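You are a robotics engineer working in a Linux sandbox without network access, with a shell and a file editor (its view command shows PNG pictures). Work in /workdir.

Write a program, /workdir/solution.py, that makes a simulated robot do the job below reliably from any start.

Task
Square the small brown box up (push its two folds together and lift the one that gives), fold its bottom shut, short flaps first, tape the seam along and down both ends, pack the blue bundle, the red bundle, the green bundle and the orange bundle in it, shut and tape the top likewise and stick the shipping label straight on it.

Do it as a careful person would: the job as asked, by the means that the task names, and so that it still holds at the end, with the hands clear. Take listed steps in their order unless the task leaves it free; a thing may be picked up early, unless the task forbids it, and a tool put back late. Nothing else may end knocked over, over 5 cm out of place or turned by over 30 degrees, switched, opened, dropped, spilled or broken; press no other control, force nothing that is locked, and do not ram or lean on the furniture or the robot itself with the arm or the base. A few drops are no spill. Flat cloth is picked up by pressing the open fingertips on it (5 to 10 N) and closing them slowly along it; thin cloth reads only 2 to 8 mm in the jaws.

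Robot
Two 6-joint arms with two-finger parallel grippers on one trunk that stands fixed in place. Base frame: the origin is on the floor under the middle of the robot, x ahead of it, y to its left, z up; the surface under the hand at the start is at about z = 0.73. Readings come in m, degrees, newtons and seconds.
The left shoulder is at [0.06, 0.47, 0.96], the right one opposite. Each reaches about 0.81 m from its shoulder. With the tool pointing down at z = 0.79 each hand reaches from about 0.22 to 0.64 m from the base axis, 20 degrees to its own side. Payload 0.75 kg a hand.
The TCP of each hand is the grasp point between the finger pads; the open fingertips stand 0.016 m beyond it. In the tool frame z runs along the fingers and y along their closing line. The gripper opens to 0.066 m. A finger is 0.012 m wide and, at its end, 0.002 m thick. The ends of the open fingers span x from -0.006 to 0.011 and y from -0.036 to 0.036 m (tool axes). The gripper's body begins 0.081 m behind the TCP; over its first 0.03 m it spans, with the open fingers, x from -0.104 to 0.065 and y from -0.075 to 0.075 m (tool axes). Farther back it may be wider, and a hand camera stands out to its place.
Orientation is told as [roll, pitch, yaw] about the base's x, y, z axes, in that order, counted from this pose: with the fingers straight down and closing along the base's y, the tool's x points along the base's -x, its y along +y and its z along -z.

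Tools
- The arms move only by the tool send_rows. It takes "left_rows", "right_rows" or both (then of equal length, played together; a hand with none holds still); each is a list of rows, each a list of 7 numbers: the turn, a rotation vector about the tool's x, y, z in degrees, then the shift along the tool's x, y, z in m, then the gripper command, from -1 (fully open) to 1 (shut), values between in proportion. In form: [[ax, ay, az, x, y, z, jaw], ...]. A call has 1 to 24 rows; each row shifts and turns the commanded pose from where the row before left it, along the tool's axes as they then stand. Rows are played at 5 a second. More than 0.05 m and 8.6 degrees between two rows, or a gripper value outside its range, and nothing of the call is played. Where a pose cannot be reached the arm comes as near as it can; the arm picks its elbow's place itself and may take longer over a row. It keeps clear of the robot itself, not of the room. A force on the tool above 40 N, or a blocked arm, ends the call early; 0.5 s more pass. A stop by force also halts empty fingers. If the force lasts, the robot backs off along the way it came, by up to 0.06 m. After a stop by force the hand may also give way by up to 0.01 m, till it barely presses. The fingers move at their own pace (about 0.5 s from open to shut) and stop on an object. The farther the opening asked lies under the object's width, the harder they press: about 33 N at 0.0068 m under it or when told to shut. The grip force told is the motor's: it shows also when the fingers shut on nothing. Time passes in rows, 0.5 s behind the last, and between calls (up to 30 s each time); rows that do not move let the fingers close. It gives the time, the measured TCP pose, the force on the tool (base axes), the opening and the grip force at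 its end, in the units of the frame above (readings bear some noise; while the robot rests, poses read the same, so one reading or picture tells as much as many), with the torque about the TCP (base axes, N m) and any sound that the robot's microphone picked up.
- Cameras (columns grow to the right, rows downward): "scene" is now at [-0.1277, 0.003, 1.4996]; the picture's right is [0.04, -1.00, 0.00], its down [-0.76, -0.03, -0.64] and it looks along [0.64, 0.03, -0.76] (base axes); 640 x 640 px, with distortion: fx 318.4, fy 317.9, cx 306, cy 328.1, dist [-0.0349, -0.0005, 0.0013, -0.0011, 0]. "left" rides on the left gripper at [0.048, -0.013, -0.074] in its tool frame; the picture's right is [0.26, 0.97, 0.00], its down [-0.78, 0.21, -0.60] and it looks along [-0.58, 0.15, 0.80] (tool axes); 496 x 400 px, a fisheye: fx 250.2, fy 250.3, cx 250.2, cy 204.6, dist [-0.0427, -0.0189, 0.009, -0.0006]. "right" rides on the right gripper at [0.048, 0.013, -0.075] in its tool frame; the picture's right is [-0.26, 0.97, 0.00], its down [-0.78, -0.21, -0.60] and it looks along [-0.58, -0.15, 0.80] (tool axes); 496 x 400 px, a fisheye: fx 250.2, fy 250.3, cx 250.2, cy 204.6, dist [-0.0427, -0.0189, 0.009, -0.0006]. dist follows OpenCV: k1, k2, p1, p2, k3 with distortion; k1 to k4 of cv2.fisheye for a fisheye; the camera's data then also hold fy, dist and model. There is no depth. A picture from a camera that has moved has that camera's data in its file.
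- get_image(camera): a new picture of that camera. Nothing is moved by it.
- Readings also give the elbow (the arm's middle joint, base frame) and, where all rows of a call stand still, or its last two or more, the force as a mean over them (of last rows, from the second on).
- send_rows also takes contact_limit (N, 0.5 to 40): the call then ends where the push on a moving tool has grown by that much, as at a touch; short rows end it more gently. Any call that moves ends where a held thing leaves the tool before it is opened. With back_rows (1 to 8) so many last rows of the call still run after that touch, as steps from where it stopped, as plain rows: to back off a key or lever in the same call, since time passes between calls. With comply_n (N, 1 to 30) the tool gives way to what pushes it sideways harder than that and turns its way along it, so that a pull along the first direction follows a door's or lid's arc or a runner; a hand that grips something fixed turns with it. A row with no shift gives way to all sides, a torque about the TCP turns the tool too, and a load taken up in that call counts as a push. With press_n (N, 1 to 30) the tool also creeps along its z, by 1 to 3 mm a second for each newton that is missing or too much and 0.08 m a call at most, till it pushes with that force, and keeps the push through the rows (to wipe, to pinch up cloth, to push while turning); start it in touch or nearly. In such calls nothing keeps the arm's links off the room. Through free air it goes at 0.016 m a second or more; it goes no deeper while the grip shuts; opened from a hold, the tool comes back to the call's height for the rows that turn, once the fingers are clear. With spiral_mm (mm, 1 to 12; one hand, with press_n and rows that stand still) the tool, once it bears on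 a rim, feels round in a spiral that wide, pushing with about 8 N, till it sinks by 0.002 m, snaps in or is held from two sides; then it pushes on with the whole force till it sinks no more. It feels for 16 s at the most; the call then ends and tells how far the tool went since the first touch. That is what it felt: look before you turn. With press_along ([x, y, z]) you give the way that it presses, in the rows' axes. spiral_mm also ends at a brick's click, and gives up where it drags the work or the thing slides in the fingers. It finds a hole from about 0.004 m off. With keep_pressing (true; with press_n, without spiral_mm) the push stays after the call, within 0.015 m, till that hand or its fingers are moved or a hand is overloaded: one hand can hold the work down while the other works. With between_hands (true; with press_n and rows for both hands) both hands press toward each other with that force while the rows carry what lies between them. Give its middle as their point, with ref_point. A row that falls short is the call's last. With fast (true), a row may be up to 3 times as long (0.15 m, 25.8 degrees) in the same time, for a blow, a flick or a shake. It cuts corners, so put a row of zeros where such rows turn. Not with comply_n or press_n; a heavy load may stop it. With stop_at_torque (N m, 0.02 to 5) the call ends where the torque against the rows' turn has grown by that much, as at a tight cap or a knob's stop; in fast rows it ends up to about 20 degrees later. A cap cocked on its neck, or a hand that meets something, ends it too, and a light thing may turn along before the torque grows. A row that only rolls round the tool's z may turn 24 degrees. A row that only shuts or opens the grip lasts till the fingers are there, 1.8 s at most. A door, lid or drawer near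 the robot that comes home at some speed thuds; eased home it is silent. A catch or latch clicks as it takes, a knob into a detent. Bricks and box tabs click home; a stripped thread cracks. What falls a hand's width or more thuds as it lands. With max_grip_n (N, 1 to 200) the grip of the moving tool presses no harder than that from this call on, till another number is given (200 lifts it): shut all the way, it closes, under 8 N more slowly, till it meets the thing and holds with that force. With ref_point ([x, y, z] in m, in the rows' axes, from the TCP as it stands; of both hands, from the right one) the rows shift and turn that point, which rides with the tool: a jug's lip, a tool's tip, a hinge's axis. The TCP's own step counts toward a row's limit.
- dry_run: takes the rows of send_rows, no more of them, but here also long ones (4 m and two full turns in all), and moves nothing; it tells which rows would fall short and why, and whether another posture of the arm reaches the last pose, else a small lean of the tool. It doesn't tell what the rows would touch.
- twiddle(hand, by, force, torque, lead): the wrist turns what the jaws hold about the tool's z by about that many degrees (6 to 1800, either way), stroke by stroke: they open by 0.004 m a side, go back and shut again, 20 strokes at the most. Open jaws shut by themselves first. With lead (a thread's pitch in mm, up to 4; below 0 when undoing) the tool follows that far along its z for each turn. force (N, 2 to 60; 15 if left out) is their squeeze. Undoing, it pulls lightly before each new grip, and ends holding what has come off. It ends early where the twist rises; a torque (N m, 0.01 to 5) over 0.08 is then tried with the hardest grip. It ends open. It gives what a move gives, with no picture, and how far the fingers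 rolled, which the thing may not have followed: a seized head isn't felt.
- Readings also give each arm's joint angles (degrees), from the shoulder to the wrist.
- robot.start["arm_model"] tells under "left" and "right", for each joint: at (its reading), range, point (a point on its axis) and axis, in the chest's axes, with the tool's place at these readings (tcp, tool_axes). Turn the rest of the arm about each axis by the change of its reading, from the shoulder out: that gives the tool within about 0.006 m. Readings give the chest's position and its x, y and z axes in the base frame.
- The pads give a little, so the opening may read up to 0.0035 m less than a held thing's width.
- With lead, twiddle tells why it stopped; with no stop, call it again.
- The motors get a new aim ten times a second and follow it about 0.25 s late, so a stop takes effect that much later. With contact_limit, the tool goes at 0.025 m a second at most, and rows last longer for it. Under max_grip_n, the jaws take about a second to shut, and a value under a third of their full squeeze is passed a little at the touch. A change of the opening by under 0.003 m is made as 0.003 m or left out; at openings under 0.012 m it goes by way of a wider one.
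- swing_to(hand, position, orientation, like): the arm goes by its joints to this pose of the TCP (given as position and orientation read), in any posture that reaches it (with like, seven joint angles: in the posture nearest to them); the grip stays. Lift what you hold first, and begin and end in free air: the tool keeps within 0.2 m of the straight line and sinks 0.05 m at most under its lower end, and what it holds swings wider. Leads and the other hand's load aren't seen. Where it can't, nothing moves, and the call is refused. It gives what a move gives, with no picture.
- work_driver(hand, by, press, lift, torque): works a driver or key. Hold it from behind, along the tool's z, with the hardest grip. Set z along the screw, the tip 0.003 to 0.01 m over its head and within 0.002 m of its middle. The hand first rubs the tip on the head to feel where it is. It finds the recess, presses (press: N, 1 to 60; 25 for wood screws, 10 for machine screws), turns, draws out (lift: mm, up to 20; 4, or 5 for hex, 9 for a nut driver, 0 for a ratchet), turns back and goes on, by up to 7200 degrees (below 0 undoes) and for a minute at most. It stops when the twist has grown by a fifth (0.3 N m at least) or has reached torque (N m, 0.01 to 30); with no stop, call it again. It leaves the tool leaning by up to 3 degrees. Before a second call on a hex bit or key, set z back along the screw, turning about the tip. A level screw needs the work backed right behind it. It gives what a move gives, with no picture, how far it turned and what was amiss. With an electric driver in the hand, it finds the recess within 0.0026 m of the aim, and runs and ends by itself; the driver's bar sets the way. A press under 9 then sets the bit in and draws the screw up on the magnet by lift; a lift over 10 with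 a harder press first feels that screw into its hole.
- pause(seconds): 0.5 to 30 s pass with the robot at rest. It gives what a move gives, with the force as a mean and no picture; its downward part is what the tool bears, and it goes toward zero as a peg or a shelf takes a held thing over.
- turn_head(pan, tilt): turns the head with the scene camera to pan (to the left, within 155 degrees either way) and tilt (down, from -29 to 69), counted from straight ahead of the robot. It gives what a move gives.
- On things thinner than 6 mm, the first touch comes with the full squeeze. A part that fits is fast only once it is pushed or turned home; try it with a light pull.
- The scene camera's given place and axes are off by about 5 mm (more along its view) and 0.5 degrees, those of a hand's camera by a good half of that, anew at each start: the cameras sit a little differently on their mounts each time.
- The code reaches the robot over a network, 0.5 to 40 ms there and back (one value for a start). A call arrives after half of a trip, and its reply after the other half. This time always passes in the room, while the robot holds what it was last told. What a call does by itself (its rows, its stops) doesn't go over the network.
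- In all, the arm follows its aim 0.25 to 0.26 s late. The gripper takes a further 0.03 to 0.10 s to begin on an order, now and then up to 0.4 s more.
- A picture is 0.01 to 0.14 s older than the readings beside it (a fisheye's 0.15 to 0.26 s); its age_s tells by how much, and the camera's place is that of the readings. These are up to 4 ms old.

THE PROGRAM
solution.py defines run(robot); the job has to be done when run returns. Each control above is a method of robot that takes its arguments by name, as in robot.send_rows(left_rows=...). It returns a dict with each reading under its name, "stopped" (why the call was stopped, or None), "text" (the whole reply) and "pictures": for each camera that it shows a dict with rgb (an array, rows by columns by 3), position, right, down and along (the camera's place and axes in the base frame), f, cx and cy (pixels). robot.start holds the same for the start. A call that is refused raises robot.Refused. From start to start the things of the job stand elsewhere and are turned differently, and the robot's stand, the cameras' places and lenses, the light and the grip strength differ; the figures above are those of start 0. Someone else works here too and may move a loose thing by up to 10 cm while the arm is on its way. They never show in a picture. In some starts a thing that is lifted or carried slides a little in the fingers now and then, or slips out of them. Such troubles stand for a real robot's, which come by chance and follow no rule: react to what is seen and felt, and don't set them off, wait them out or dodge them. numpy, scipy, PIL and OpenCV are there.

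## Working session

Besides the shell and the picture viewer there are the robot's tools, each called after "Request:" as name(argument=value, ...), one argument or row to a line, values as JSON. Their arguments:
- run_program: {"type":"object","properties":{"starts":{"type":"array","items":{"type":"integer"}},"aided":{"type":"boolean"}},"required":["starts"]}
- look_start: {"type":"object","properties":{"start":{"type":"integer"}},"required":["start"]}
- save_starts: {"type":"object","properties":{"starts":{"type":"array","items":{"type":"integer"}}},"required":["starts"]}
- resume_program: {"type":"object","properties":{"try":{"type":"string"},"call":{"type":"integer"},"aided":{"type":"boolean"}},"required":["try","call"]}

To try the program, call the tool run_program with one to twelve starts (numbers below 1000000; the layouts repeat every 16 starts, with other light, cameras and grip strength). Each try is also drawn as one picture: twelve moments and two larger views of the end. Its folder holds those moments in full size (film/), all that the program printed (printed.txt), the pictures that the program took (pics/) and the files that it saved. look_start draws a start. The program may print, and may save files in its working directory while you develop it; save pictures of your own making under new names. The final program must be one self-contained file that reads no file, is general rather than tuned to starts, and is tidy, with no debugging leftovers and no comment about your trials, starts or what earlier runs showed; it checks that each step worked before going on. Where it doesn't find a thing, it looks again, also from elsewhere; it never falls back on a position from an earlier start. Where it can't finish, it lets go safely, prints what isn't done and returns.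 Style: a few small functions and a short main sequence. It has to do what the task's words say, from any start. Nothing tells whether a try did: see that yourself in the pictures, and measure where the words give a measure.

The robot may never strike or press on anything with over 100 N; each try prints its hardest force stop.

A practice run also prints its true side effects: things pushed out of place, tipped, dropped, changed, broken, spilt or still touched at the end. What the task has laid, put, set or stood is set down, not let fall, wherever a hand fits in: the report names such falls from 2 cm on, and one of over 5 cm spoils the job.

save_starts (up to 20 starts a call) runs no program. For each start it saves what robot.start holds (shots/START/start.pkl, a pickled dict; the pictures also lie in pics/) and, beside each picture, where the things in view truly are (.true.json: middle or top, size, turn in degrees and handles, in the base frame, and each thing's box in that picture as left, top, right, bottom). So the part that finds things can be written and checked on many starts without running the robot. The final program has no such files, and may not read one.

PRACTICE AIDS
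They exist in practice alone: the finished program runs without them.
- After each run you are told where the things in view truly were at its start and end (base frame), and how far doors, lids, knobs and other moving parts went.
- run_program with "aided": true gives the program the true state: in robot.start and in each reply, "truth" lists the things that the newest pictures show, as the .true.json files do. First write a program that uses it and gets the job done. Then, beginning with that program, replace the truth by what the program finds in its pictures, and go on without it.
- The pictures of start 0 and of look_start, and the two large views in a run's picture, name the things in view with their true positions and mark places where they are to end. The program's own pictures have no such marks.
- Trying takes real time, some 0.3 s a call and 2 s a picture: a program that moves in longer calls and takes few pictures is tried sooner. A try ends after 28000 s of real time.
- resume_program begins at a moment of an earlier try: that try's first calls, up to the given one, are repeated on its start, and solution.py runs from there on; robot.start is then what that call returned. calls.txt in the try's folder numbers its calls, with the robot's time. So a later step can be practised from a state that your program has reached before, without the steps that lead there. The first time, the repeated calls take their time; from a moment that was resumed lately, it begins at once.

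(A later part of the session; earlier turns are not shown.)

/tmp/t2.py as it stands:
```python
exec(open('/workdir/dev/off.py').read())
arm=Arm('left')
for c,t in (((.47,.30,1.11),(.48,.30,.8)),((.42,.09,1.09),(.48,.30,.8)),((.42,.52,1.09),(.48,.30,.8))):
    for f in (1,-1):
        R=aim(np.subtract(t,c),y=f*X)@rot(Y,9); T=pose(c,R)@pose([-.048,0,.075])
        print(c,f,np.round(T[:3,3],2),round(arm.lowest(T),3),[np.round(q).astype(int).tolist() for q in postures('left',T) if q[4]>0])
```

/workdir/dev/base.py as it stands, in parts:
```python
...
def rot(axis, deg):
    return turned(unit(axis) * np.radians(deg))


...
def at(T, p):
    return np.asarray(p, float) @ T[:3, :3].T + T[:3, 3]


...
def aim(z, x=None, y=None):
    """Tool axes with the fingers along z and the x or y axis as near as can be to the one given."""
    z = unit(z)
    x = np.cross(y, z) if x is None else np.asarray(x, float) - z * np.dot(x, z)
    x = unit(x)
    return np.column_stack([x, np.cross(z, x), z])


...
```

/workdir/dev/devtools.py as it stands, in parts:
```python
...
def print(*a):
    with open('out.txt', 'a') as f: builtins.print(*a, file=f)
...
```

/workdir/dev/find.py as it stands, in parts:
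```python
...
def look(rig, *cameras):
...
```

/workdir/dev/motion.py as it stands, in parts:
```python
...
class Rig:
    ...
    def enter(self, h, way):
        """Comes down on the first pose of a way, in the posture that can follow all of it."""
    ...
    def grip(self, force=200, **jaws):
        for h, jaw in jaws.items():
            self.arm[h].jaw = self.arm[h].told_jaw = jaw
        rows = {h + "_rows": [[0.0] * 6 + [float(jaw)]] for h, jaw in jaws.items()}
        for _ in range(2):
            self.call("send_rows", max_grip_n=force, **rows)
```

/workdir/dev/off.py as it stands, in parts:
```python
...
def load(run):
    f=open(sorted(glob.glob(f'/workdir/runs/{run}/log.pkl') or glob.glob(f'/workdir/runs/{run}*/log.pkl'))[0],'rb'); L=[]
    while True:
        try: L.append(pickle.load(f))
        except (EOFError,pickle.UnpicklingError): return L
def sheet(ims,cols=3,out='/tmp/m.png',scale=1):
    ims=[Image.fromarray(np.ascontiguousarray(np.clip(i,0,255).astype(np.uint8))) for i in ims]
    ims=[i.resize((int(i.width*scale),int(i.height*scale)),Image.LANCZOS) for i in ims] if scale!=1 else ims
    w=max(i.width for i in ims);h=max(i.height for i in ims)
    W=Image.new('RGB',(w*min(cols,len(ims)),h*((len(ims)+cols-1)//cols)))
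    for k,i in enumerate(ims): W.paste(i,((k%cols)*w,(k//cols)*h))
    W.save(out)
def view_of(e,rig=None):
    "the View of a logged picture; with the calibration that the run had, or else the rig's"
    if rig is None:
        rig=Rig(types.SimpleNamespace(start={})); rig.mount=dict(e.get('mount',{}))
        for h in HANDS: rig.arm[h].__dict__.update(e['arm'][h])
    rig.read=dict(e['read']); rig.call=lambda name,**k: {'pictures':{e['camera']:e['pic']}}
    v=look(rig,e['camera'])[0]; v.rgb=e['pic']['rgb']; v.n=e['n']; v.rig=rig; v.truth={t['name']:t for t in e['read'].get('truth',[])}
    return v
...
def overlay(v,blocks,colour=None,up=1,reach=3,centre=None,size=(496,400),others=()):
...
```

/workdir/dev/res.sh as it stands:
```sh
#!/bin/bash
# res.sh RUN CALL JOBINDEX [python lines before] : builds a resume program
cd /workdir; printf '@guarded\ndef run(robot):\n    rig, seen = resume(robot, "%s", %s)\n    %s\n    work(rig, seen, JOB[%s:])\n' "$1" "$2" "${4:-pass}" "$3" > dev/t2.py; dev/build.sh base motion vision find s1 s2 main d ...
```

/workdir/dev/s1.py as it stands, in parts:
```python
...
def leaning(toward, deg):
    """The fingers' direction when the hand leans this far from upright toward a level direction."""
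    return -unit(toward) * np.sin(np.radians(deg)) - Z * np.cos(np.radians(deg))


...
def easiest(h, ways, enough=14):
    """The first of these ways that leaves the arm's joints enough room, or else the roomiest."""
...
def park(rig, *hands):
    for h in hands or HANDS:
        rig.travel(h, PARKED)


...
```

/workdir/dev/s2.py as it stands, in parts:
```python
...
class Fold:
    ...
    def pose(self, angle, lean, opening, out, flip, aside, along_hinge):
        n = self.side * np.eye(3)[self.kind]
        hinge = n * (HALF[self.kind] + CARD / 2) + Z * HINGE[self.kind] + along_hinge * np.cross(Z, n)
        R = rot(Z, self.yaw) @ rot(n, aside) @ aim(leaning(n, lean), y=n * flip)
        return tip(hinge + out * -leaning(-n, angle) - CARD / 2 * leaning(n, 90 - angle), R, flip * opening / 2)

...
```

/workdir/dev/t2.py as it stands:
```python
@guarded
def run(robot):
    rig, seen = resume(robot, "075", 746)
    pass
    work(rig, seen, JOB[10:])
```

View /workdir/runs/076_start5/film.png

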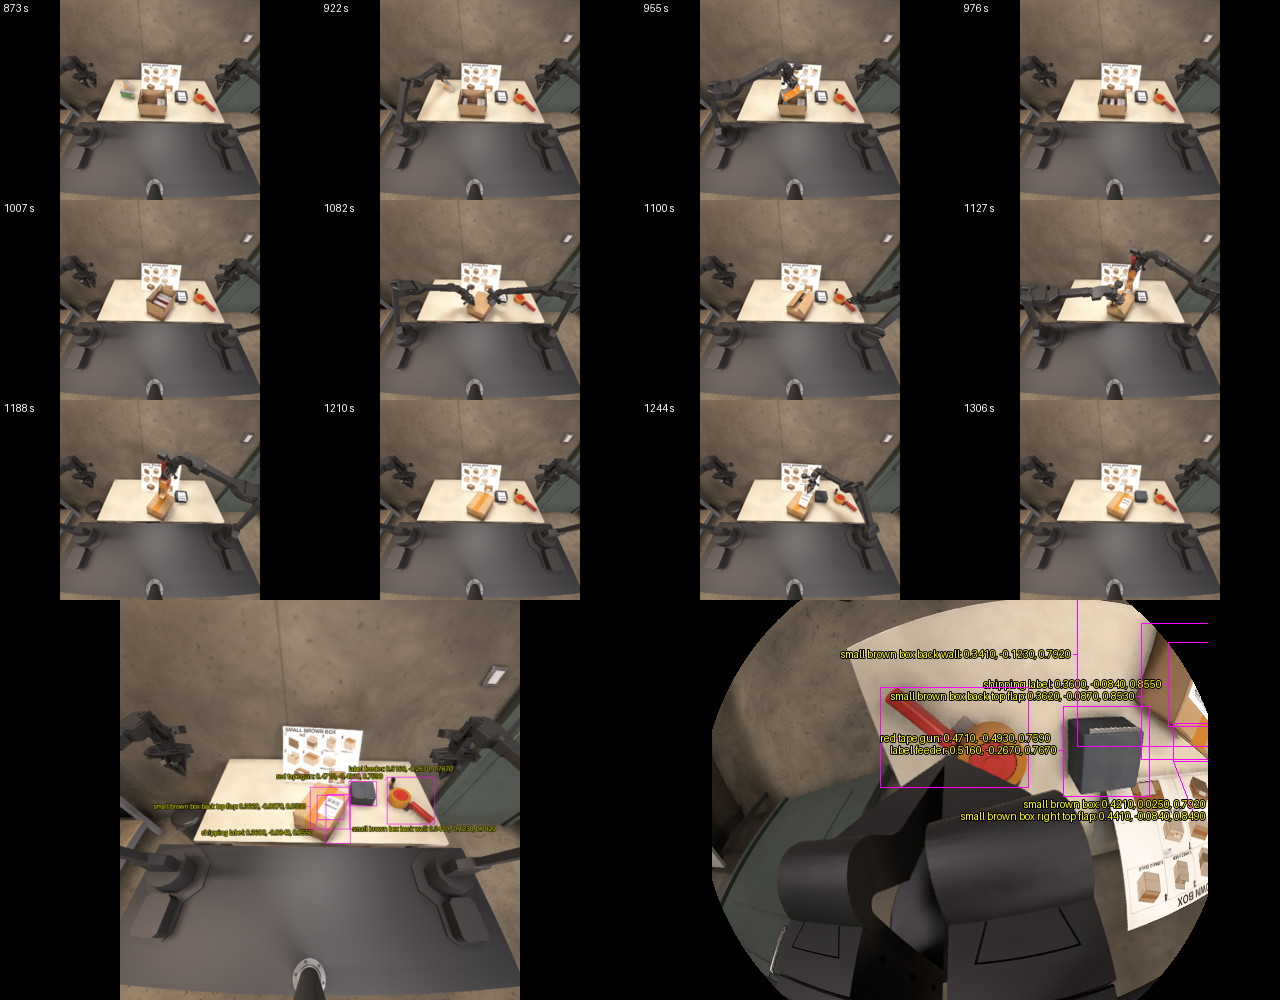

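```bash
cd /workdir; cat >> dev/devtools.py <<'E'
def inspect(rig, seen):
    T = seen.box.T
    rig.grip(left=-1, right=-1)
    for h, s, back in (('left', 1, 0.16), ('right', -1, 0.13)):
        target = at(T, [s * 0.113, 0, 0.02])
        cands = []
        for lean in (55, 45, 35):
          for az in (0, 20, -20, 40, -40, 60):
            d = T[:3, :3] @ rot(Z, az * s) @ (s * X)
            z = leaning(d, lean)
            cands += [[pose(target - back * z, aim(z, x=Z) @ rot(Y, 10))]]
        way = easiest(h, cands, 5)
        try:
            rig.enter(h, way); look(rig, h); park(rig, h)
        except Failed as x: print('inspect', x)
E
dev/res.sh 076 1077 15 "inspect(rig, seen)"; python3 dev/trace.py 076 936 966 -t F -d 3 | cut -c1-150;  python3 dev/trace.py 076 1000 1077 -t lF -d 3 | cut -c1-190 | sed 's/th88 b90 f90 l90 r90//'
```

```text
== 076_start5 1077 calls 1305.7 s
937 tape_seam/_played box[381 -49 792] az150 th88 b90 f90 l90 r90 L[-0 3 2]F[-1 -1 18]
938 tape_seam/_played box[381 -49 792] az150 th88 b90 f90 l90 r90 R[1 -0 1]F[14  6 -4]
939 tape_seam/settle/_played box[381 -49 792] az150 th88 b90 f90 l90 r90 R[-1 0 1]F[-3 -1 -6]
940 tape_seam/settle/_played box[381 -49 792] az150 th88 b90 f90 l90 r90 R[-1 1 3]F[-12  -4  -6]
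941 tape_seam/settle/_played box[381 -49 792] az150 th88 b90 f90 l90 r90 R[1 1 3]F[ 0  0 -2]
942 tape_seam/roll box[381 -49 792] az150 th88 b90 f90 l90 r90 R[-7 11 1]F[16  2 -3]
943 tape_seam/roll box[381 -49 792] az150 th88 b90 f90 l90 r90 R[-10 13 -0]F[ 6 -2 -9]
944 tape_seam/roll box[381 -49 792] az150 th88 b90 f90 l90 r90 R[-1 1 3]F[-1 -1 -8]
945 tape_seam/roll box[381 -49 792] az150 th88 b90 f90 l90 r90 R[3 -2 -1]F[ 2  1 -8]
946 tape_seam/roll box[381 -49 792] az150 th88 b90 f90 l90 r90 R[2 -1 -1]F[13  6 -2]
947 tape_seam/roll box[381 -49 792] az150 th88 b90 f90 l90 r90 R[0 -1 -0]F[10  4  7]
948 tape_seam/roll box[381 -49 792] az150 th88 b90 f90 l90 r90 R[-1 -0 -1]F[8 3 5]
949 tape_seam/rise box[381 -49 792] az150 th88 b90 f90 l90 r90 L[-1 -1 4]F[ 0  0 -4]
950 tape_seam/_played box[381 -49 792] az150 th88 b90 f90 l90 r90 L[1 -1 3]F[ 1 -1  3]
951 tape_seam/_played box[381 -49 792] az150 th88 b90 f90 l90 r90 L[2 -0 1]F[-2  1 17]
952 tape_seam/roll box[381 -49 792] az150 th88 b90 f90 l90 r90 R[1 -0 2]F[-2 -6  5]
953 tape_seam/roll box[381 -49 792] az150 th88 b90 f90 l90 r90 R[-1 -0 -8]F[ 3 -8  1]
954 tape_seam/roll box[381 -49 792] az150 th88 b90 f90 l90 r90 R[1 -0 1]F[  1 -10  -4]
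955 tape_seam/roll box[381 -49 792] az150 th88 b90 f90 l90 r90 R[0 1 -2]F[  2 -12  -4]
956 tape_seam/roll box[381 -49 792] az150 th88 b90 f90 l90 r90 R[1 1 -1]F[  2 -12  -3]
957 tape_seam/roll box[381 -49 792] az150 th88 b90 f90 l90 r90 R[15 -2 -2]F[-5 10 -5]
958 tape_seam/roll box[381 -49 792] az150 th88 b90 f90 l90 r90 R[19 -3 -3]F[ -2 -10  -3]
959 tape_seam/roll box[381 -49 792] az150 th88 b90 f90 l90 r90 R[18 -4 -4]F[-3  0 -1]
960 tape_seam/roll box[381 -49 792] az150 th88 b90 f90 l90 r90 R[21 -5 -7]F[-5 15 -7]
961 tape_seam/roll box[381 -49 792] az150 th88 b90 f90 l90 r90 R[24 -6 -4]F[-3 12 -5]
962 tape_seam/roll box[381 -49 792] az150 th88 b90 f90 l90 r90 R[20 -6 -2]F[-2 12 -6]
963 tape_seam/roll box[381 -49 792] az150 th88 b90 f90 l90 r90 R[-1 -0 -3]F[ -1   2 -10]
964 tape_seam/roll box[381 -49 792] az150 th88 b90 f90 l90 r90 R[-1 0 0]F[  1 -11  -5]
965 tape_seam/roll box[381 -49 792] az150 th88 b90 f90 l90 r90 R[-1 1 -3]F[-1  2 -8]
966 tape_seam/rise box[381 -49 792] az150 th88 b90 f90 l90 r90 L[2 1 1]F[-1  0 -5]
== 076_start5 1077 calls 1305.7 s
1000 stick_label/settle/_played box[381 -49 792] az150  R[-0 -1 -0]F[-1 -4  4] sh[490 -265 805]y-93
1001 stick_label/_played box[381 -49 792] az150 th88 b90 f90 r90 R[1 1 1]F[-3 -2  3] sh[490 -265 805]y-93
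1002 stick_label/settle/_played box[381 -49 792] az150 th88 b90 f90 r90 R[1 1 -0]F[0 2 2] sh[490 -265 805]y-93
1003 stick_label/settle/_played box[381 -49 792] az150 th88 b90 f90 r90 R[-3 -4 -3]F[ 2  3 -4] sh[490 -265 805]y-93
1004 stick_label/settle/_played box[381 -49 792] az150 th88 b90 f90 r90 R[-1 -2 1]F[-2 -2 -5] sh[490 -265 805]y-93
1007 stick_label/_played box[381 -49 792] az150  R[-0 -0 -6]F[ 0  0 -5] sh[393 -259 922]y-94t34
1008 stick_label/_played box[381 -49 792] az150  R[0 0 2]F[ 0 -1 -5] sh[394 -259 929]y-94t33
1013 stick_label/reach_for_box/enter box[381 -49 792] az150  R[1 -1 3]F[0 0 3] sh[347 -77 924]y60t46
1014 stick_label/reach_for_box/settle box[381 -49 792] az150  R[0 -1 -3]F[3 2 2] sh[345 -75 920]y59t43
1015 stick_label/reach_for_box/settle box[381 -49 792] az150  R[-2 -1 -3]F[-9 -6 -1] sh[342 -76 920]y60t43
1016 stick_label/reach_for_box/settle box[381 -49 792] az150  R[1 1 3]F[-6 -5  0] sh[346 -74 926]y60t43
1021 stick_label/_played box[381 -49 792] az150  R[1 2 4]F[2 0 2] sh[346 -73 896]y60t44
1022 stick_label/settle/_played box[381 -49 792] az150  R[-0 2 -0]F[-1  0  1] sh[345 -74 893]y60t43
1023 stick_label/_played box[381 -49 792] az150  R[-1 1 1]F[-10  -5   1] sh[349 -78 886]y60t34
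1024 stick_label/settle/_played box[381 -49 792] az150  R[-1 -0 -0]F[-10  -6   0] sh[350 -79 885]y60t33
1025 stick_label/_played box[381 -49 792] az150  R[0 -1 1]F[-11  -5   2] sh[355 -81 877]y59t24
1026 stick_label/settle/_played box[381 -49 792] az150  R[1 -1 0]F[-10  -5   1] sh[355 -81 877]y60t23
1027 stick_label/_played box[381 -49 792] az150  R[0 -1 -0]F[-12  -7   2] sh[357 -83 868]y60t9
1028 stick_label/_played box[381 -49 792] az150  R[0 0 1]F[-14  -9   4] sh[358 -83 864]y60t2
1029 stick_label/settle/_played box[381 -49 792] az150  R[0 0 1]F[2 0 0] sh[358 -82 864]y60t2
1032 stick_label/enter box[381 -49 792] az150  L[-4 -1 0]F[ 0 -1  2] sh[358 -82 864]y60
1033 stick_label/settle/_played box[381 -49 792] az150  L[0 3 -2]F[-4 11 -1] sh[358 -82 864]y60
1034 stick_label/settle/_played box[381 -49 792] az150  L[2 -1 3]F[-4 11  0] sh[358 -82 864]y60
1035 stick_label/settle/_played box[381 -49 792] az150  L[2 -2 1]F[ 3 -8  0] sh[358 -82 864]y60
1036 stick_label/_played box[381 -49 792] az150  L[-0 2 1]F[-2  4 18] sh[358 -82 864]y60
1039 stick_label/_played box[381 -49 792] az150  R[1 0 -1]F[-14  -6   1] sh[360 -84 857]y60
1040 stick_label/rise box[381 -49 792] az150  L[-3 0 1]F[ 0  0 -3] R[2 1 5]F[-2 -1 -3] sh[360 -84 856]y60
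1048 stick_label/enter box[381 -49 792] az150  R[-1 -1 0]F[1 0 3] sh[360 -84 856]y60
1049 stick_label/_played box[381 -49 792] az150  R[-1 -1 -0]F[0 0 2] sh[360 -84 856]y60
1050 stick_label/_played box[381 -49 792] az150  R[-3 -3 -1]F[-3 -4 12] sh[360 -84 856]y60
1051 stick_label/rise box[381 -49 792] az150  R[-1 -0 2]F[ 2  1 -3] sh[360 -84 856]y60
1052 stick_label/_played box[381 -49 792] az150  R[3 -4 1]F[-6 -7  0] sh[360 -84 856]y60
1053 stick_label/_played box[381 -49 792] az150  R[2 -7 -1]F[ 1 -2 14] sh[360 -84 856]y60
1054 stick_label/rise box[381 -49 792] az150  R[5 -3 2]F[ 1  0 -4] sh[360 -84 856]y60
1055 stick_label/_played box[381 -49 792] az150  R[1 -1 -1]F[-7 -7  0] sh[360 -84 856]y60
1056 stick_label/_played box[381 -49 792] az150  R[1 -4 -1]F[-5 -3 14] sh[360 -84 856]y60
1057 stick_label/rise box[381 -49 792] az150  R[4 -1 0]F[ 1  1 -3] sh[360 -84 856]y60
1058 stick_label/_played box[381 -49 792] az150  R[-0 1 -0]F[ 6  7 -1] sh[360 -84 856]y60
1059 stick_label/_played box[381 -49 792] az150  R[-2 -2 -1]F[-3 -2 14] sh[360 -84 856]y60
1060 stick_label/rise box[381 -49 792] az150  R[0 1 -1]F[ 0  1 -4] sh[360 -84 856]y60
1061 stick_label/_played box[381 -49 792] az150  R[-3 1 -1]F[ 7  8 -1] sh[360 -84 856]y60
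1062 stick_label/_played box[381 -49 792] az150  R[-4 -1 -1]F[ 0 -1 16] sh[360 -84 855]y60
1063 stick_label/rise box[381 -49 792] az150  R[-3 1 -1]F[ 0  1 -4] sh[360 -84 855]y60
1064 stick_label/_played box[381 -49 792] az150  R[-2 -2 -1]F[ 6  7 -2] sh[360 -84 855]y60
1065 stick_label/_played box[381 -49 792] az150  R[-2 -4 -1]F[ 0 -3 16] sh[360 -84 855]y60
1066 stick_label/rise box[381 -49 792] az150  R[-0 0 0]F[ 0  1 -3] sh[360 -84 855]y60
1067 stick_label/_played box[381 -49 792] az150  R[-0 -2 0]F[-5 -8  0] sh[360 -84 855]y60
1068 stick_label/_played box[381 -49 792] az150  R[-1 -4 -1]F[ 2  0 15] sh[360 -84 855]y60
1069 stick_label/rise box[381 -49 792] az150  R[0 1 0]F[ 1  0 -4] sh[360 -84 855]y60
1070 stick_label/_played box[381 -49 792] az150  R[3 -1 -1]F[-7 -7  0] sh[360 -84 855]y60
1071 stick_label/_played box[381 -49 792] az150  R[1 -4 -1]F[ 2  2 15] sh[360 -84 855]y60
1072 stick_label/rise box[381 -49 792] az150  R[3 -2 1]F[ 2  2 -3] sh[360 -84 855]y60
```

Request:
resume_program(
  try="076_start5",
  call=1077,
  aided=true,
)

```text
start 5: the program ran to its end; ended at 1326 s after 18 calls; force stops 0; side effects: none; picture: runs/077_start5/film.png
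truly, at the start (base frame, m): small brown box middle [0.446, 0.072, 0.732], turned -90.0 degrees; blue bundle middle [0.3, 0.284, 0.78], turned -77.0 degrees; small brown box inside top [0.391, 0.072, 0.816], turned -90.0 degrees; red bundle middle [0.401, 0.361, 0.78], turned 96.0 degrees; green bundle middle [0.498, 0.233, 0.78], turned -14.0 degrees; orange bundle middle [0.663, 0.321, 0.78], turned 45.0 degrees; shipping label middle [0.49, -0.265, 0.805], turned -93.0 degrees; small brown box back bottom flap middle [0.343, -0.092, 0.741], turned to 0.0 degrees (shut 90.0, open 0.0); small brown box back wall middle [0.446, -0.092, 0.741], turned to 178.0 degrees (shut 90.0, open 0.0); small brown box front bottom flap middle [0.343, 0.072, 0.732], turned to 0.0 degrees (shut 90.0, open 0.0); small brown box left bottom flap middle [0.347, 0.1, 0.739], turned to 0.0 degrees (shut 90.0, open 0.0); small brown box left wall middle [0.446, 0.1, 0.739], turned to 2.0 degrees (shut 90.0, open 0.0); small brown box back top flap middle [0.549, -0.092, 0.741], turned to 0.0 degrees (shut 90.0, open 0.0); label feeder middle [0.516, -0.267, 0.767], turned -93.0 degrees; small brown box front top flap middle [0.549, 0.072, 0.732], turned to 0.0 degrees (shut 90.0, open 0.0); small brown box left top flap middle [0.545, 0.1, 0.739], turned to 0.0 degrees (shut 90.0, open 0.0)
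truly, at the end (base frame, m): small brown box middle [0.421, 0.025, 0.792], turned -29.0 degrees; shipping label middle [0.36, -0.084, 0.855], turned 60.0 degrees; red tape gun middle [0.47, -0.493, 0.759], turned 32.0 degrees; label feeder middle [0.516, -0.267, 0.767], turned -93.0 degrees; small brown box back top flap middle [0.363, -0.088, 0.853], turned to 90.2 degrees (shut 90.0, open 0.0); small brown box back wall middle [0.343, -0.124, 0.792], turned to 91.5 degrees (shut 90.0, open 0.0); small brown box right top flap middle [0.443, -0.085, 0.849], turned to 89.9 degrees (shut 90.0, open 0.0)
truly, parts that move: small brown box back bottom flap turns from 90 (shut) to 0 (open) degrees: 0 at the start, 0 to 90.1 on the way, 90 at the end; small brown box back wall turns from 90 (shut) to 0 (open) degrees: 178 at the start, 91.5 to 178 on the way, 91.5 at the end; small brown box front bottom flap turns from 90 (shut) to 0 (open) degrees: 0 at the start, 0 to 90.1 on the way, 90 at the end; small brown box left bottom flap turns from 90 (shut) to 0 (open) degrees: 0 at the start, 0 to 89.9 on the way, 89.7 at the end; small brown box left wall turns from 90 (shut) to 0 (open) degrees: 2 at the start, 2 to 88.5 on the way, 88.5 at the end; small brown box back top flap turns from 90 (shut) to 0 (open) degrees: 0 at the start, -0.2 to 90.3 on the way, 90.2 at the end; small brown box front top flap turns from 90 (shut) to 0 (open) degrees: 0 at the start, 0 to 90.3 on the way, 90.1 at the end; small brown box left top flap turns from 90 (shut) to 0 (open) degrees: 0 at the start, -1.8 to 100.7 on the way, 89.9 at the end
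```

```bash
cd /workdir; python3 - <<'E'
exec(open('/workdir/dev/off.py').read())
L=[e for e in load('077') if 'pic' in e]; M={e['n']:e for e in load('076')}
ims=[overlay(view_of(e),[]) for e in L]+[overlay(view_of(M[n]),[],up=3.5,centre=(.38,-.05,.82)) for n in (990,1077)]
sheet(ims,4,scale=.95)
E
cat runs/077*/out.txt
```

```text
RESUMED 1077
All done.
```

View /tmp/m.png

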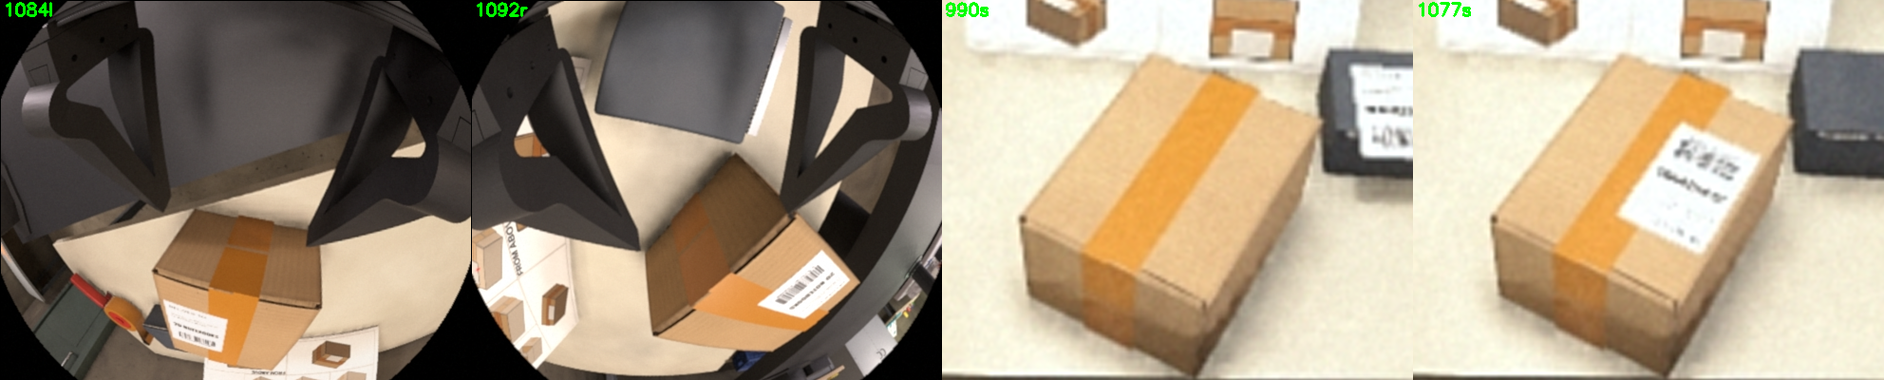

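```bash
cd /workdir; ls; ls dev; wc -l dev/*.py; cat dev/build.sh; cat dev/res.sh
```

```text
__pycache__
dev
pics
runs
shots
solution.py
start0
base.py
build.sh
crop.py
devtools.py
ed.py
exp
fake.py
find.py
last.sh
layouts.py
main.py
mont.py
motion.py
off.py
old
reach.py
res.sh
s1.py
s2.py
see.py
see.sh
slides.py
steps.py
t1.py
t2.py
t3.py
trace.py
vision.py
   122 dev/base.py
    12 dev/crop.py
    77 dev/devtools.py
    13 dev/ed.py
    53 dev/fake.py
   182 dev/find.py
    36 dev/layouts.py
    54 dev/main.py
    18 dev/mont.py
   264 dev/motion.py
    45 dev/off.py
    29 dev/reach.py
   316 dev/s1.py
   515 dev/s2.py
     8 dev/see.py
    19 dev/slides.py
   244 dev/steps.py
     9 dev/t1.py
     5 dev/t2.py
     3 dev/t3.py
    48 dev/trace.py
   181 dev/vision.py
  2253 total
#!/bin/bash
# usage: build.sh part1 part2 ... (names in dev/)
cd /workdir/dev; cat $(for p in "$@"; do echo $p.py; done) > ../solution.py; python3 -m py_compile ../solution.py
#!/bin/bash
# res.sh RUN CALL JOBINDEX [python lines before] : builds a resume program
cd /workdir; printf '@guarded\ndef run(robot):\n    rig, seen = resume(robot, "%s", %s)\n    %s\n    work(rig, seen, JOB[%s:])\n' "$1" "$2" "${4:-pass}" "$3" > dev/t2.py; dev/build.sh base motion vision find s1 s2 main devtools t2
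```

```bash
cd /workdir; cat dev/base.py dev/motion.py
```

```text
from contextlib import suppress
from types import SimpleNamespace

import cv2
import numpy as np
from scipy.ndimage import convolve1d
from scipy.spatial.transform import Rotation as Rot

HANDS = ("left", "right")
DOWN = np.diag([-1.0, 1.0, -1.0])
X, Y, Z = np.eye(3)


def unit(v):
    v = np.asarray(v, float)
    return v / np.linalg.norm(v)


def turned(vector):
    return cv2.Rodrigues(np.asarray(vector, float))[0]


def rot(axis, deg):
    return turned(unit(axis) * np.radians(deg))


def pose(p=(0, 0, 0), R=None):
    T = np.eye(4)
    T[:3, 3] = p
    if R is not None:
        T[:3, :3] = R
    return T


def inv(T):
    return pose(-T[:3, :3].T @ T[:3, 3], T[:3, :3].T)


def at(T, p):
    return np.asarray(p, float) @ T[:3, :3].T + T[:3, 3]


def shifted(T, d):
    return pose(T[:3, 3] + d, T[:3, :3])


def rpy(o):
    return Rot.from_euler("xyz", o, degrees=True).as_matrix() @ DOWN


def angles(R):
    return Rot.from_matrix(R @ DOWN).as_euler("xyz", degrees=True)


def rotvec(R):
    return cv2.Rodrigues(R)[0].ravel()


def aim(z, x=None, y=None):
    """Tool axes with the fingers along z and the x or y axis as near as can be to the one given."""
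    z = unit(z)
    x = np.cross(y, z) if x is None else np.asarray(x, float) - z * np.dot(x, z)
    x = unit(x)
    return np.column_stack([x, np.cross(z, x), z])


def heading(T):
    return np.degrees(np.arctan2(T[1, 0], T[0, 0]))


def blend(A, B, s):
    turn = turned(s * rotvec(A[:3, :3].T @ B[:3, :3]))
    return pose(A[:3, 3] + s * (B[:3, 3] - A[:3, 3]), A[:3, :3] @ turn)


def gap(A, B):
    return np.linalg.norm(A[:3, 3] - B[:3, 3]), np.degrees(np.linalg.norm(rotvec(A[:3, :3].T @ B[:3, :3])))


UPPER, FORE, HAND_LENGTH, KINK = np.hypot(0.3, 0.06), 0.3, 0.2, np.degrees(np.arctan2(0.06, 0.3))
LIMITS = np.array([[-175, 175], [-104, 70], [20, 178], [-175, 175], [-105, 126], [-175, 175]], float)
SIDE = {"left": -1, "right": 1}


def shoulder(h):
    return np.array([0.06, -0.47 * SIDE[h], 0.96])


def links(h, q):
    """Points and axes of the six joints, and the tool's pose, at these joint angles."""
    s = SIDE[h]
    R1 = rot(Z, s * q[0])
    R2 = R1 @ rot(Y, q[1])
    elbow = shoulder(h) + R2 @ [0.06, 0, 0.3]
    R3 = R2 @ rot(Y, q[2])
    wrist = elbow + FORE * R3[:, 2]
    R4 = R3 @ rot(Z, s * q[3])
    R5 = R4 @ rot(Y, q[4])
    R6 = R5 @ rot(Z, s * q[5])
    points = np.array([shoulder(h), shoulder(h), elbow, wrist, wrist, wrist])
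    axes = np.array([s * Z, R1[:, 1], R1[:, 1], s * R3[:, 2], R4[:, 1], s * R5[:, 2]])
    return points, axes, pose(wrist + HAND_LENGTH * R6[:, 2], R6)


def postures(h, T):
    """Joint angles with the elbow up that put the tool at T: the two ways of the wrist."""
    s = SIDE[h]
    w = T[:3, 3] - HAND_LENGTH * T[:3, 2] - shoulder(h)
    d = np.linalg.norm(w)
    c = (d * d - UPPER ** 2 - FORE ** 2) / (2 * UPPER * FORE)
    if abs(c) >= 1:
        return []
    bend = np.arccos(c)
    lean = np.arctan2(np.hypot(w[0], w[1]), w[2]) - np.arctan2(FORE * np.sin(bend), UPPER + FORE * c)
    q1, q2, q3 = np.degrees(np.arctan2(w[1], w[0])), np.degrees(lean) - KINK, np.degrees(bend) + KINK
    M = (rot(Z, q1) @ rot(Y, q2 + q3)).T @ T[:3, :3]
    a, b, g = np.degrees([np.arctan2(M[1, 2], M[0, 2]), np.arccos(np.clip(M[2, 2], -1, 1)), np.arctan2(M[2, 1], -M[2, 0])])
    return [np.array([s * q1, q2, q3, wrap(s * (a + k)), sign * b, wrap(s * (g + k))]) for k, sign in ((0, 1), (180, -1))]


def wrap(deg, period=360.0):
    return (deg + period / 2) % period - period / 2


MOST_LEAD = np.array([2.5, 1.0, 1.0, 1.5, 1.2, 1.0])
GIVE = np.array([0.73, 0.22, 0.25, 1.2, 0.6, 2.5])


class Failed(Exception):
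    """A step that could not be done."""


def require(condition, trouble):
    if not condition:
        raise Failed(trouble)


def weight(h, q):
    """The moment of the arm's own weight about each joint, in units of its own."""
    points, axes, T = links(h, q)
    masses = ((0.9, points[2], 1), (1.0, points[3], 2), (1.2, points[3] + 0.1 * T[:3, 2], 5))
    return sum(m * np.einsum("ij,ij->i", np.cross(c - points, -Z), axes) * (np.arange(6) <= last) for m, c, last in masses)


def lag(h, q, way):
    """How far each joint comes to rest behind its command, after moving this way."""
    g = weight(h, q)
    return way * np.array([0.3, 0.08 + 0.55 * abs(g[1]), 0.46, 0.17, 0.14, 0.28]) - g * [0, 1.03, 0.85, 4.2, 3.5, 0]


def along(way, s):
    i = min(int(s), len(way) - 2)
    return blend(way[i], way[i + 1], s - i)


def branch(h, way, near=None):
    """The degrees left to the joints' limits along a way, and the posture to begin it in."""
    path = [along(way, s) for s in np.linspace(0, len(way) - 1, 6 * len(way) - 5)] if len(way) > 1 else way
    found = [postures(h, T) for T in path]
    if not all(found):
        return -99.0, None
    ranked = []
    for first in found[0]:
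        qs = [first]
        for options in found[1:]:
            qs.append(min((qs[-1] + wrap(q - qs[-1]) for q in options), key=lambda q: np.abs(q - qs[-1]).sum()))
        room = np.minimum(qs - LIMITS[:, 0], LIMITS[:, 1] - qs).min()
        ranked.append((min(room, 12) - (0 if near is None else np.abs(first - near).sum() / 500), room, first))
    return max(ranked, key=lambda b: b[0])[1:]


def corners(*spans):
    return np.array(np.meshgrid(*spans)).reshape(3, -1).T


HAND = np.vstack([corners((-0.003, 0.009), (-0.036, 0.036), 0.017), corners((-0.026, 0.028), (-0.059, 0.059), -0.045),
                  corners((-0.035, 0.02), (-0.075, 0.075), (-0.1, -0.068)), corners((-0.11, -0.06), (-0.022, 0.022), (-0.135, -0.09)),
                  corners(0.062, (-0.03, 0.03), (-0.09, -0.065)), corners((-0.04, 0.04), (-0.04, 0.04), -0.23)])
REACH = 0.595
PARKED = np.array([0.0, -11, 104, 0, 87, 0])


class Arm:
    def __init__(self, name):
        self.name = name
        self.jaw = self.told_jaw = -1.0
        self.way, self.offset = np.zeros((2, 6))
        self.held, self.home, self.clear = np.zeros((0, 3)), None, 0.965
        self.reset(None, None, None)

    def true(self, q):
        return links(self.name, q + self.offset)[2]

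    def correct(self, offset):
        self.offset = offset
        self.goal = self.true(self.q)

    def lowest(self, T):
        return at(T, np.vstack([HAND, self.held]))[:, 2].min()

    def drawn_in(self, T):
        """T, shifted toward the shoulder if the arm is too short for it."""
        out = at(T, -HAND_LENGTH * Z) - shoulder(self.name)
        spare = np.sqrt(max(REACH ** 2 - out[2] ** 2, 0)) / np.hypot(*out[:2]) - 1
        return shifted(T, min(spare, 0) * out * [1, 1, 0])

    def aloft(self, T):
        """T, raised till the hand is above everything on the table."""
        return self.drawn_in(shifted(T, max(0, self.clear - self.lowest(T)) * Z))

    def solve(self, T, near):
        found = postures(self.name, T)
        require(found, f"the {self.name} hand does not reach {np.round(T[:3, 3], 3)}")
        return min((q - self.offset for q in found), key=lambda q: np.abs(q - near).sum())

    def follow(self, path):
        qs = [self.q]
        for T in path:
            qs.append(self.solve(T, qs[-1]))
        return np.array(qs[1:])

    def commands(self, path):
        """The poses to command for a path, with the joints' friction, sag and give under the load allowed for."""
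        qs, told = self.follow(path), [self.told]
        for i, q in enumerate(qs, 1):
            points, axes, T = links(self.name, q)
            load, trim = (old + (new - old) * i / len(qs) for old, new in zip(self.lead, (self.load, self.trim)))
            give = GIVE * np.einsum("ij,ij->i", np.cross(T[:3, 3] - points, load), axes)
            self.way, self.q = np.clip(self.way + (q - self.q) / 0.2, -1, 1), q
            told.append(links(self.name, q + lag(self.name, q, self.way) + trim + give)[2])
        self.goal, self.told, self.lead = path[-1], told[-1], (self.load, self.trim)
        return told

    def reset(self, q, goal, told):
        self.q, self.goal, self.told = q, goal, told
        self.lead = self.load, self.trim = np.zeros(3), np.zeros(6)


def row(A, B, jaw):
    step = inv(A) @ B
    return [*map(float, np.degrees(rotvec(step[:3, :3]))), *map(float, step[:3, 3]), float(jaw)]


class Rig:
    """The robot with what its hands were last told."""

    def __init__(self, robot):
        self.robot = robot
        self.read = dict(robot.start)
        self.arm, self.mount, self.heard = {h: Arm(h) for h in HANDS}, {}, ""

    def call(self, name, **args):
        reply = getattr(self.robot, name)(**args)
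        self.read.update(reply)
        self.heard += reply.get("heard") or ""
        return reply

    def reading(self, h):
        return pose(self.read[h + "_position"], rpy(self.read[h + "_orientation"]))

    def joints(self, h):
        coarse = np.delete(self.read[h + "_joint angles"], 2)
        fine = [q for q in postures(h, self.reading(h)) if np.abs(q - coarse).max() < 0.5]
        return fine[0] if fine else coarse

    def pose(self, h):
        return self.arm[h].true(self.joints(h))

    def goal(self, h):
        return self.arm[h].goal

    def force(self, h):
        return np.array(self.read[h + "_contact_force"])

    def opening(self, h):
        return self.read[h + "_opening"]

    def picture(self, camera):
        return self.call("get_image", camera=camera)["pictures"][camera]

    def swing(self, h, q):
        """Goes to a posture by the joints, through free air; this also makes the commanded pose known."""
        arm, now = self.arm[h], self.joints(h)
        way = np.clip((q - now) / 2, -1, 1)
        told = links(h, q + lag(h, q, way))[2]
        try:
            stopped = self.call("swing_to", hand=h, position=told[:3, 3].tolist(), orientation=angles(told[:3, :3]).tolist(),
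                                like=np.insert(q, 2, 0).tolist())["stopped"]
        except self.robot.Refused:
            if arm.goal is None:
                raise
            return self.move(**{h: [arm.true(p) for p in np.linspace(now, q, 25)[1:]]})
        arm.way = way
        arm.reset(q, arm.true(q), told)
        if stopped:
            self.halt([h], stopped)

    def travel(self, h, q):
        """Raises the hand and swings it to a posture, turning the wrist off to the side where it would dip."""
        arm = self.arm[h]
        if arm.goal is not None and arm.lowest(arm.goal) < arm.clear - 0.005:
            self.relax(h)
            self.move(**{h: arm.aloft(arm.goal)})
        now = self.joints(h)
        old, new = (np.r_[PARKED[:3], p[3:]] for p in (now, q))
        for route in ([now, q], [now, new, q], [now, old, q], [now, old, new, q]):
            if min(arm.lowest(arm.true(p)) for a, b in zip(route, route[1:]) for p in np.linspace(a, b, 15)) > arm.clear - 0.02:
                break
        for a, b in zip(route, route[1:]):
            for p in np.linspace(a, b, int(np.abs(b - a)[:5].max() / 65) + 2)[1:]:
                self.swing(h, p)

    def enter(self, h, way):
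        """Comes down on the first pose of a way, in the posture that can follow all of it."""
        above = self.arm[h].aloft(way[0])
        room, q = branch(h, [above] + way, self.joints(h))
        require(room >= 0, f"the {h} arm cannot follow its way")
        self.travel(h, q - self.arm[h].offset)
        if gap(above, way[0])[0] > 0.001:
            self.move(**{h: way[0]})

    def play(self, paths):
        """Sends rows that take the hands through the poses of their paths."""
        told = {h: self.arm[h].commands(path) for h, path in paths.items()}
        sizes = np.max([[np.max(np.divide(gap(A, B), [0.048, 8.3])) for A, B in zip(t, t[1:])] for t in told.values()], axis=0)
        marks = np.concatenate([[0]] + [i + np.linspace(0, 1, int(size) + 2)[1:] for i, size in enumerate(sizes)])
        jaws = {h: np.linspace(self.arm[h].told_jaw, self.arm[h].jaw, len(marks)) for h in paths}
        for first in range(0, len(marks) - 1, 24):
            line = {h: [along(t, s) for s in marks[first:first + 25]] for h, t in told.items()}
            reply = self.call("send_rows", **{h + "_rows": list(map(row, poses, poses[1:], jaws[h][first + 1:])) for h, poses in line.items()})
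            for h in paths:
                self.arm[h].told_jaw = self.arm[h].jaw
            if reply["stopped"] or "out of reach" in reply["text"]:
                self.halt(paths, reply["stopped"] or "a pose is out of reach")

    def halt(self, hands, reason):
        """After a stop the hands are told to be where they are."""
        for h in hands:
            q = self.joints(h)
            self.arm[h].reset(q, self.pose(h), links(h, q + lag(h, q, 0))[2])
        raise Failed(reason)

    def move(self, speed=0.18, spin=35.0, **ways):
        """Takes the hands through their waypoints together."""
        ways = {h: [self.goal(h)] + (list(w) if isinstance(w, list) else [w]) for h, w in ways.items()}
        legs = max(len(w) for w in ways.values()) - 1
        ways = {h: w + [w[-1]] * (legs + 1 - len(w)) for h, w in ways.items()}
        marks = np.linspace(0, legs, legs * max(1, 24 // legs) + 1)
        cost = np.full(len(marks) - 1, 1e-6)
        for h, w in ways.items():
            path = [along(w, s) for s in marks]
            turns = np.abs(np.diff(self.arm[h].follow(path), axis=0)).max(axis=1)
            cost = np.max([cost, turns / 60, *(np.array([gap(A, B) for A, B in zip(path, path[1:])]) / [speed, spin]).T], axis=0)
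        clock = np.concatenate([[0], np.cumsum(cost)])
        where = np.interp(np.linspace(0, clock[-1], int(np.ceil(clock[-1] * 5)) + 1)[1:], clock, marks)
        self.play({h: [along(w, s) for s in where] for h, w in ways.items()})

    def settle(self, *hands, within=0.0015, tries=3):
        """Trims the joints till the hands, in free air, rest at their goals."""
        for _ in range(tries):
            off = [h for h in hands if np.dot(gap(self.pose(h), self.goal(h)), [1, 0.001]) > within]
            if not off:
                return
            for h in off:
                arm = self.arm[h]
                miss = arm.q - self.joints(h)
                arm.way = np.where(np.abs(miss) > 0.12, np.clip(arm.way + np.sign(miss), -1, 1), arm.way)
                arm.trim = np.clip(arm.trim + 0.8 * miss, -3, 3)
            self.play({h: [self.goal(h)] for h in off})

    def insist(self, *hands, gain=0.8):
        """Makes up for the joints' give under a load, from the next move on."""
        for h in hands:
            arm = self.arm[h]
            arm.trim = np.clip(arm.trim + gain * (arm.q - self.joints(h)), -MOST_LEAD, MOST_LEAD)

    def relax(self, *hands):
        for h in hands:
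            self.arm[h].trim, self.arm[h].load = np.zeros(6), np.zeros(3)

    def grip(self, force=200, **jaws):
        for h, jaw in jaws.items():
            self.arm[h].jaw = self.arm[h].told_jaw = jaw
        rows = {h + "_rows": [[0.0] * 6 + [float(jaw)]] for h, jaw in jaws.items()}
        for _ in range(2):
            self.call("send_rows", max_grip_n=force, **rows)
```

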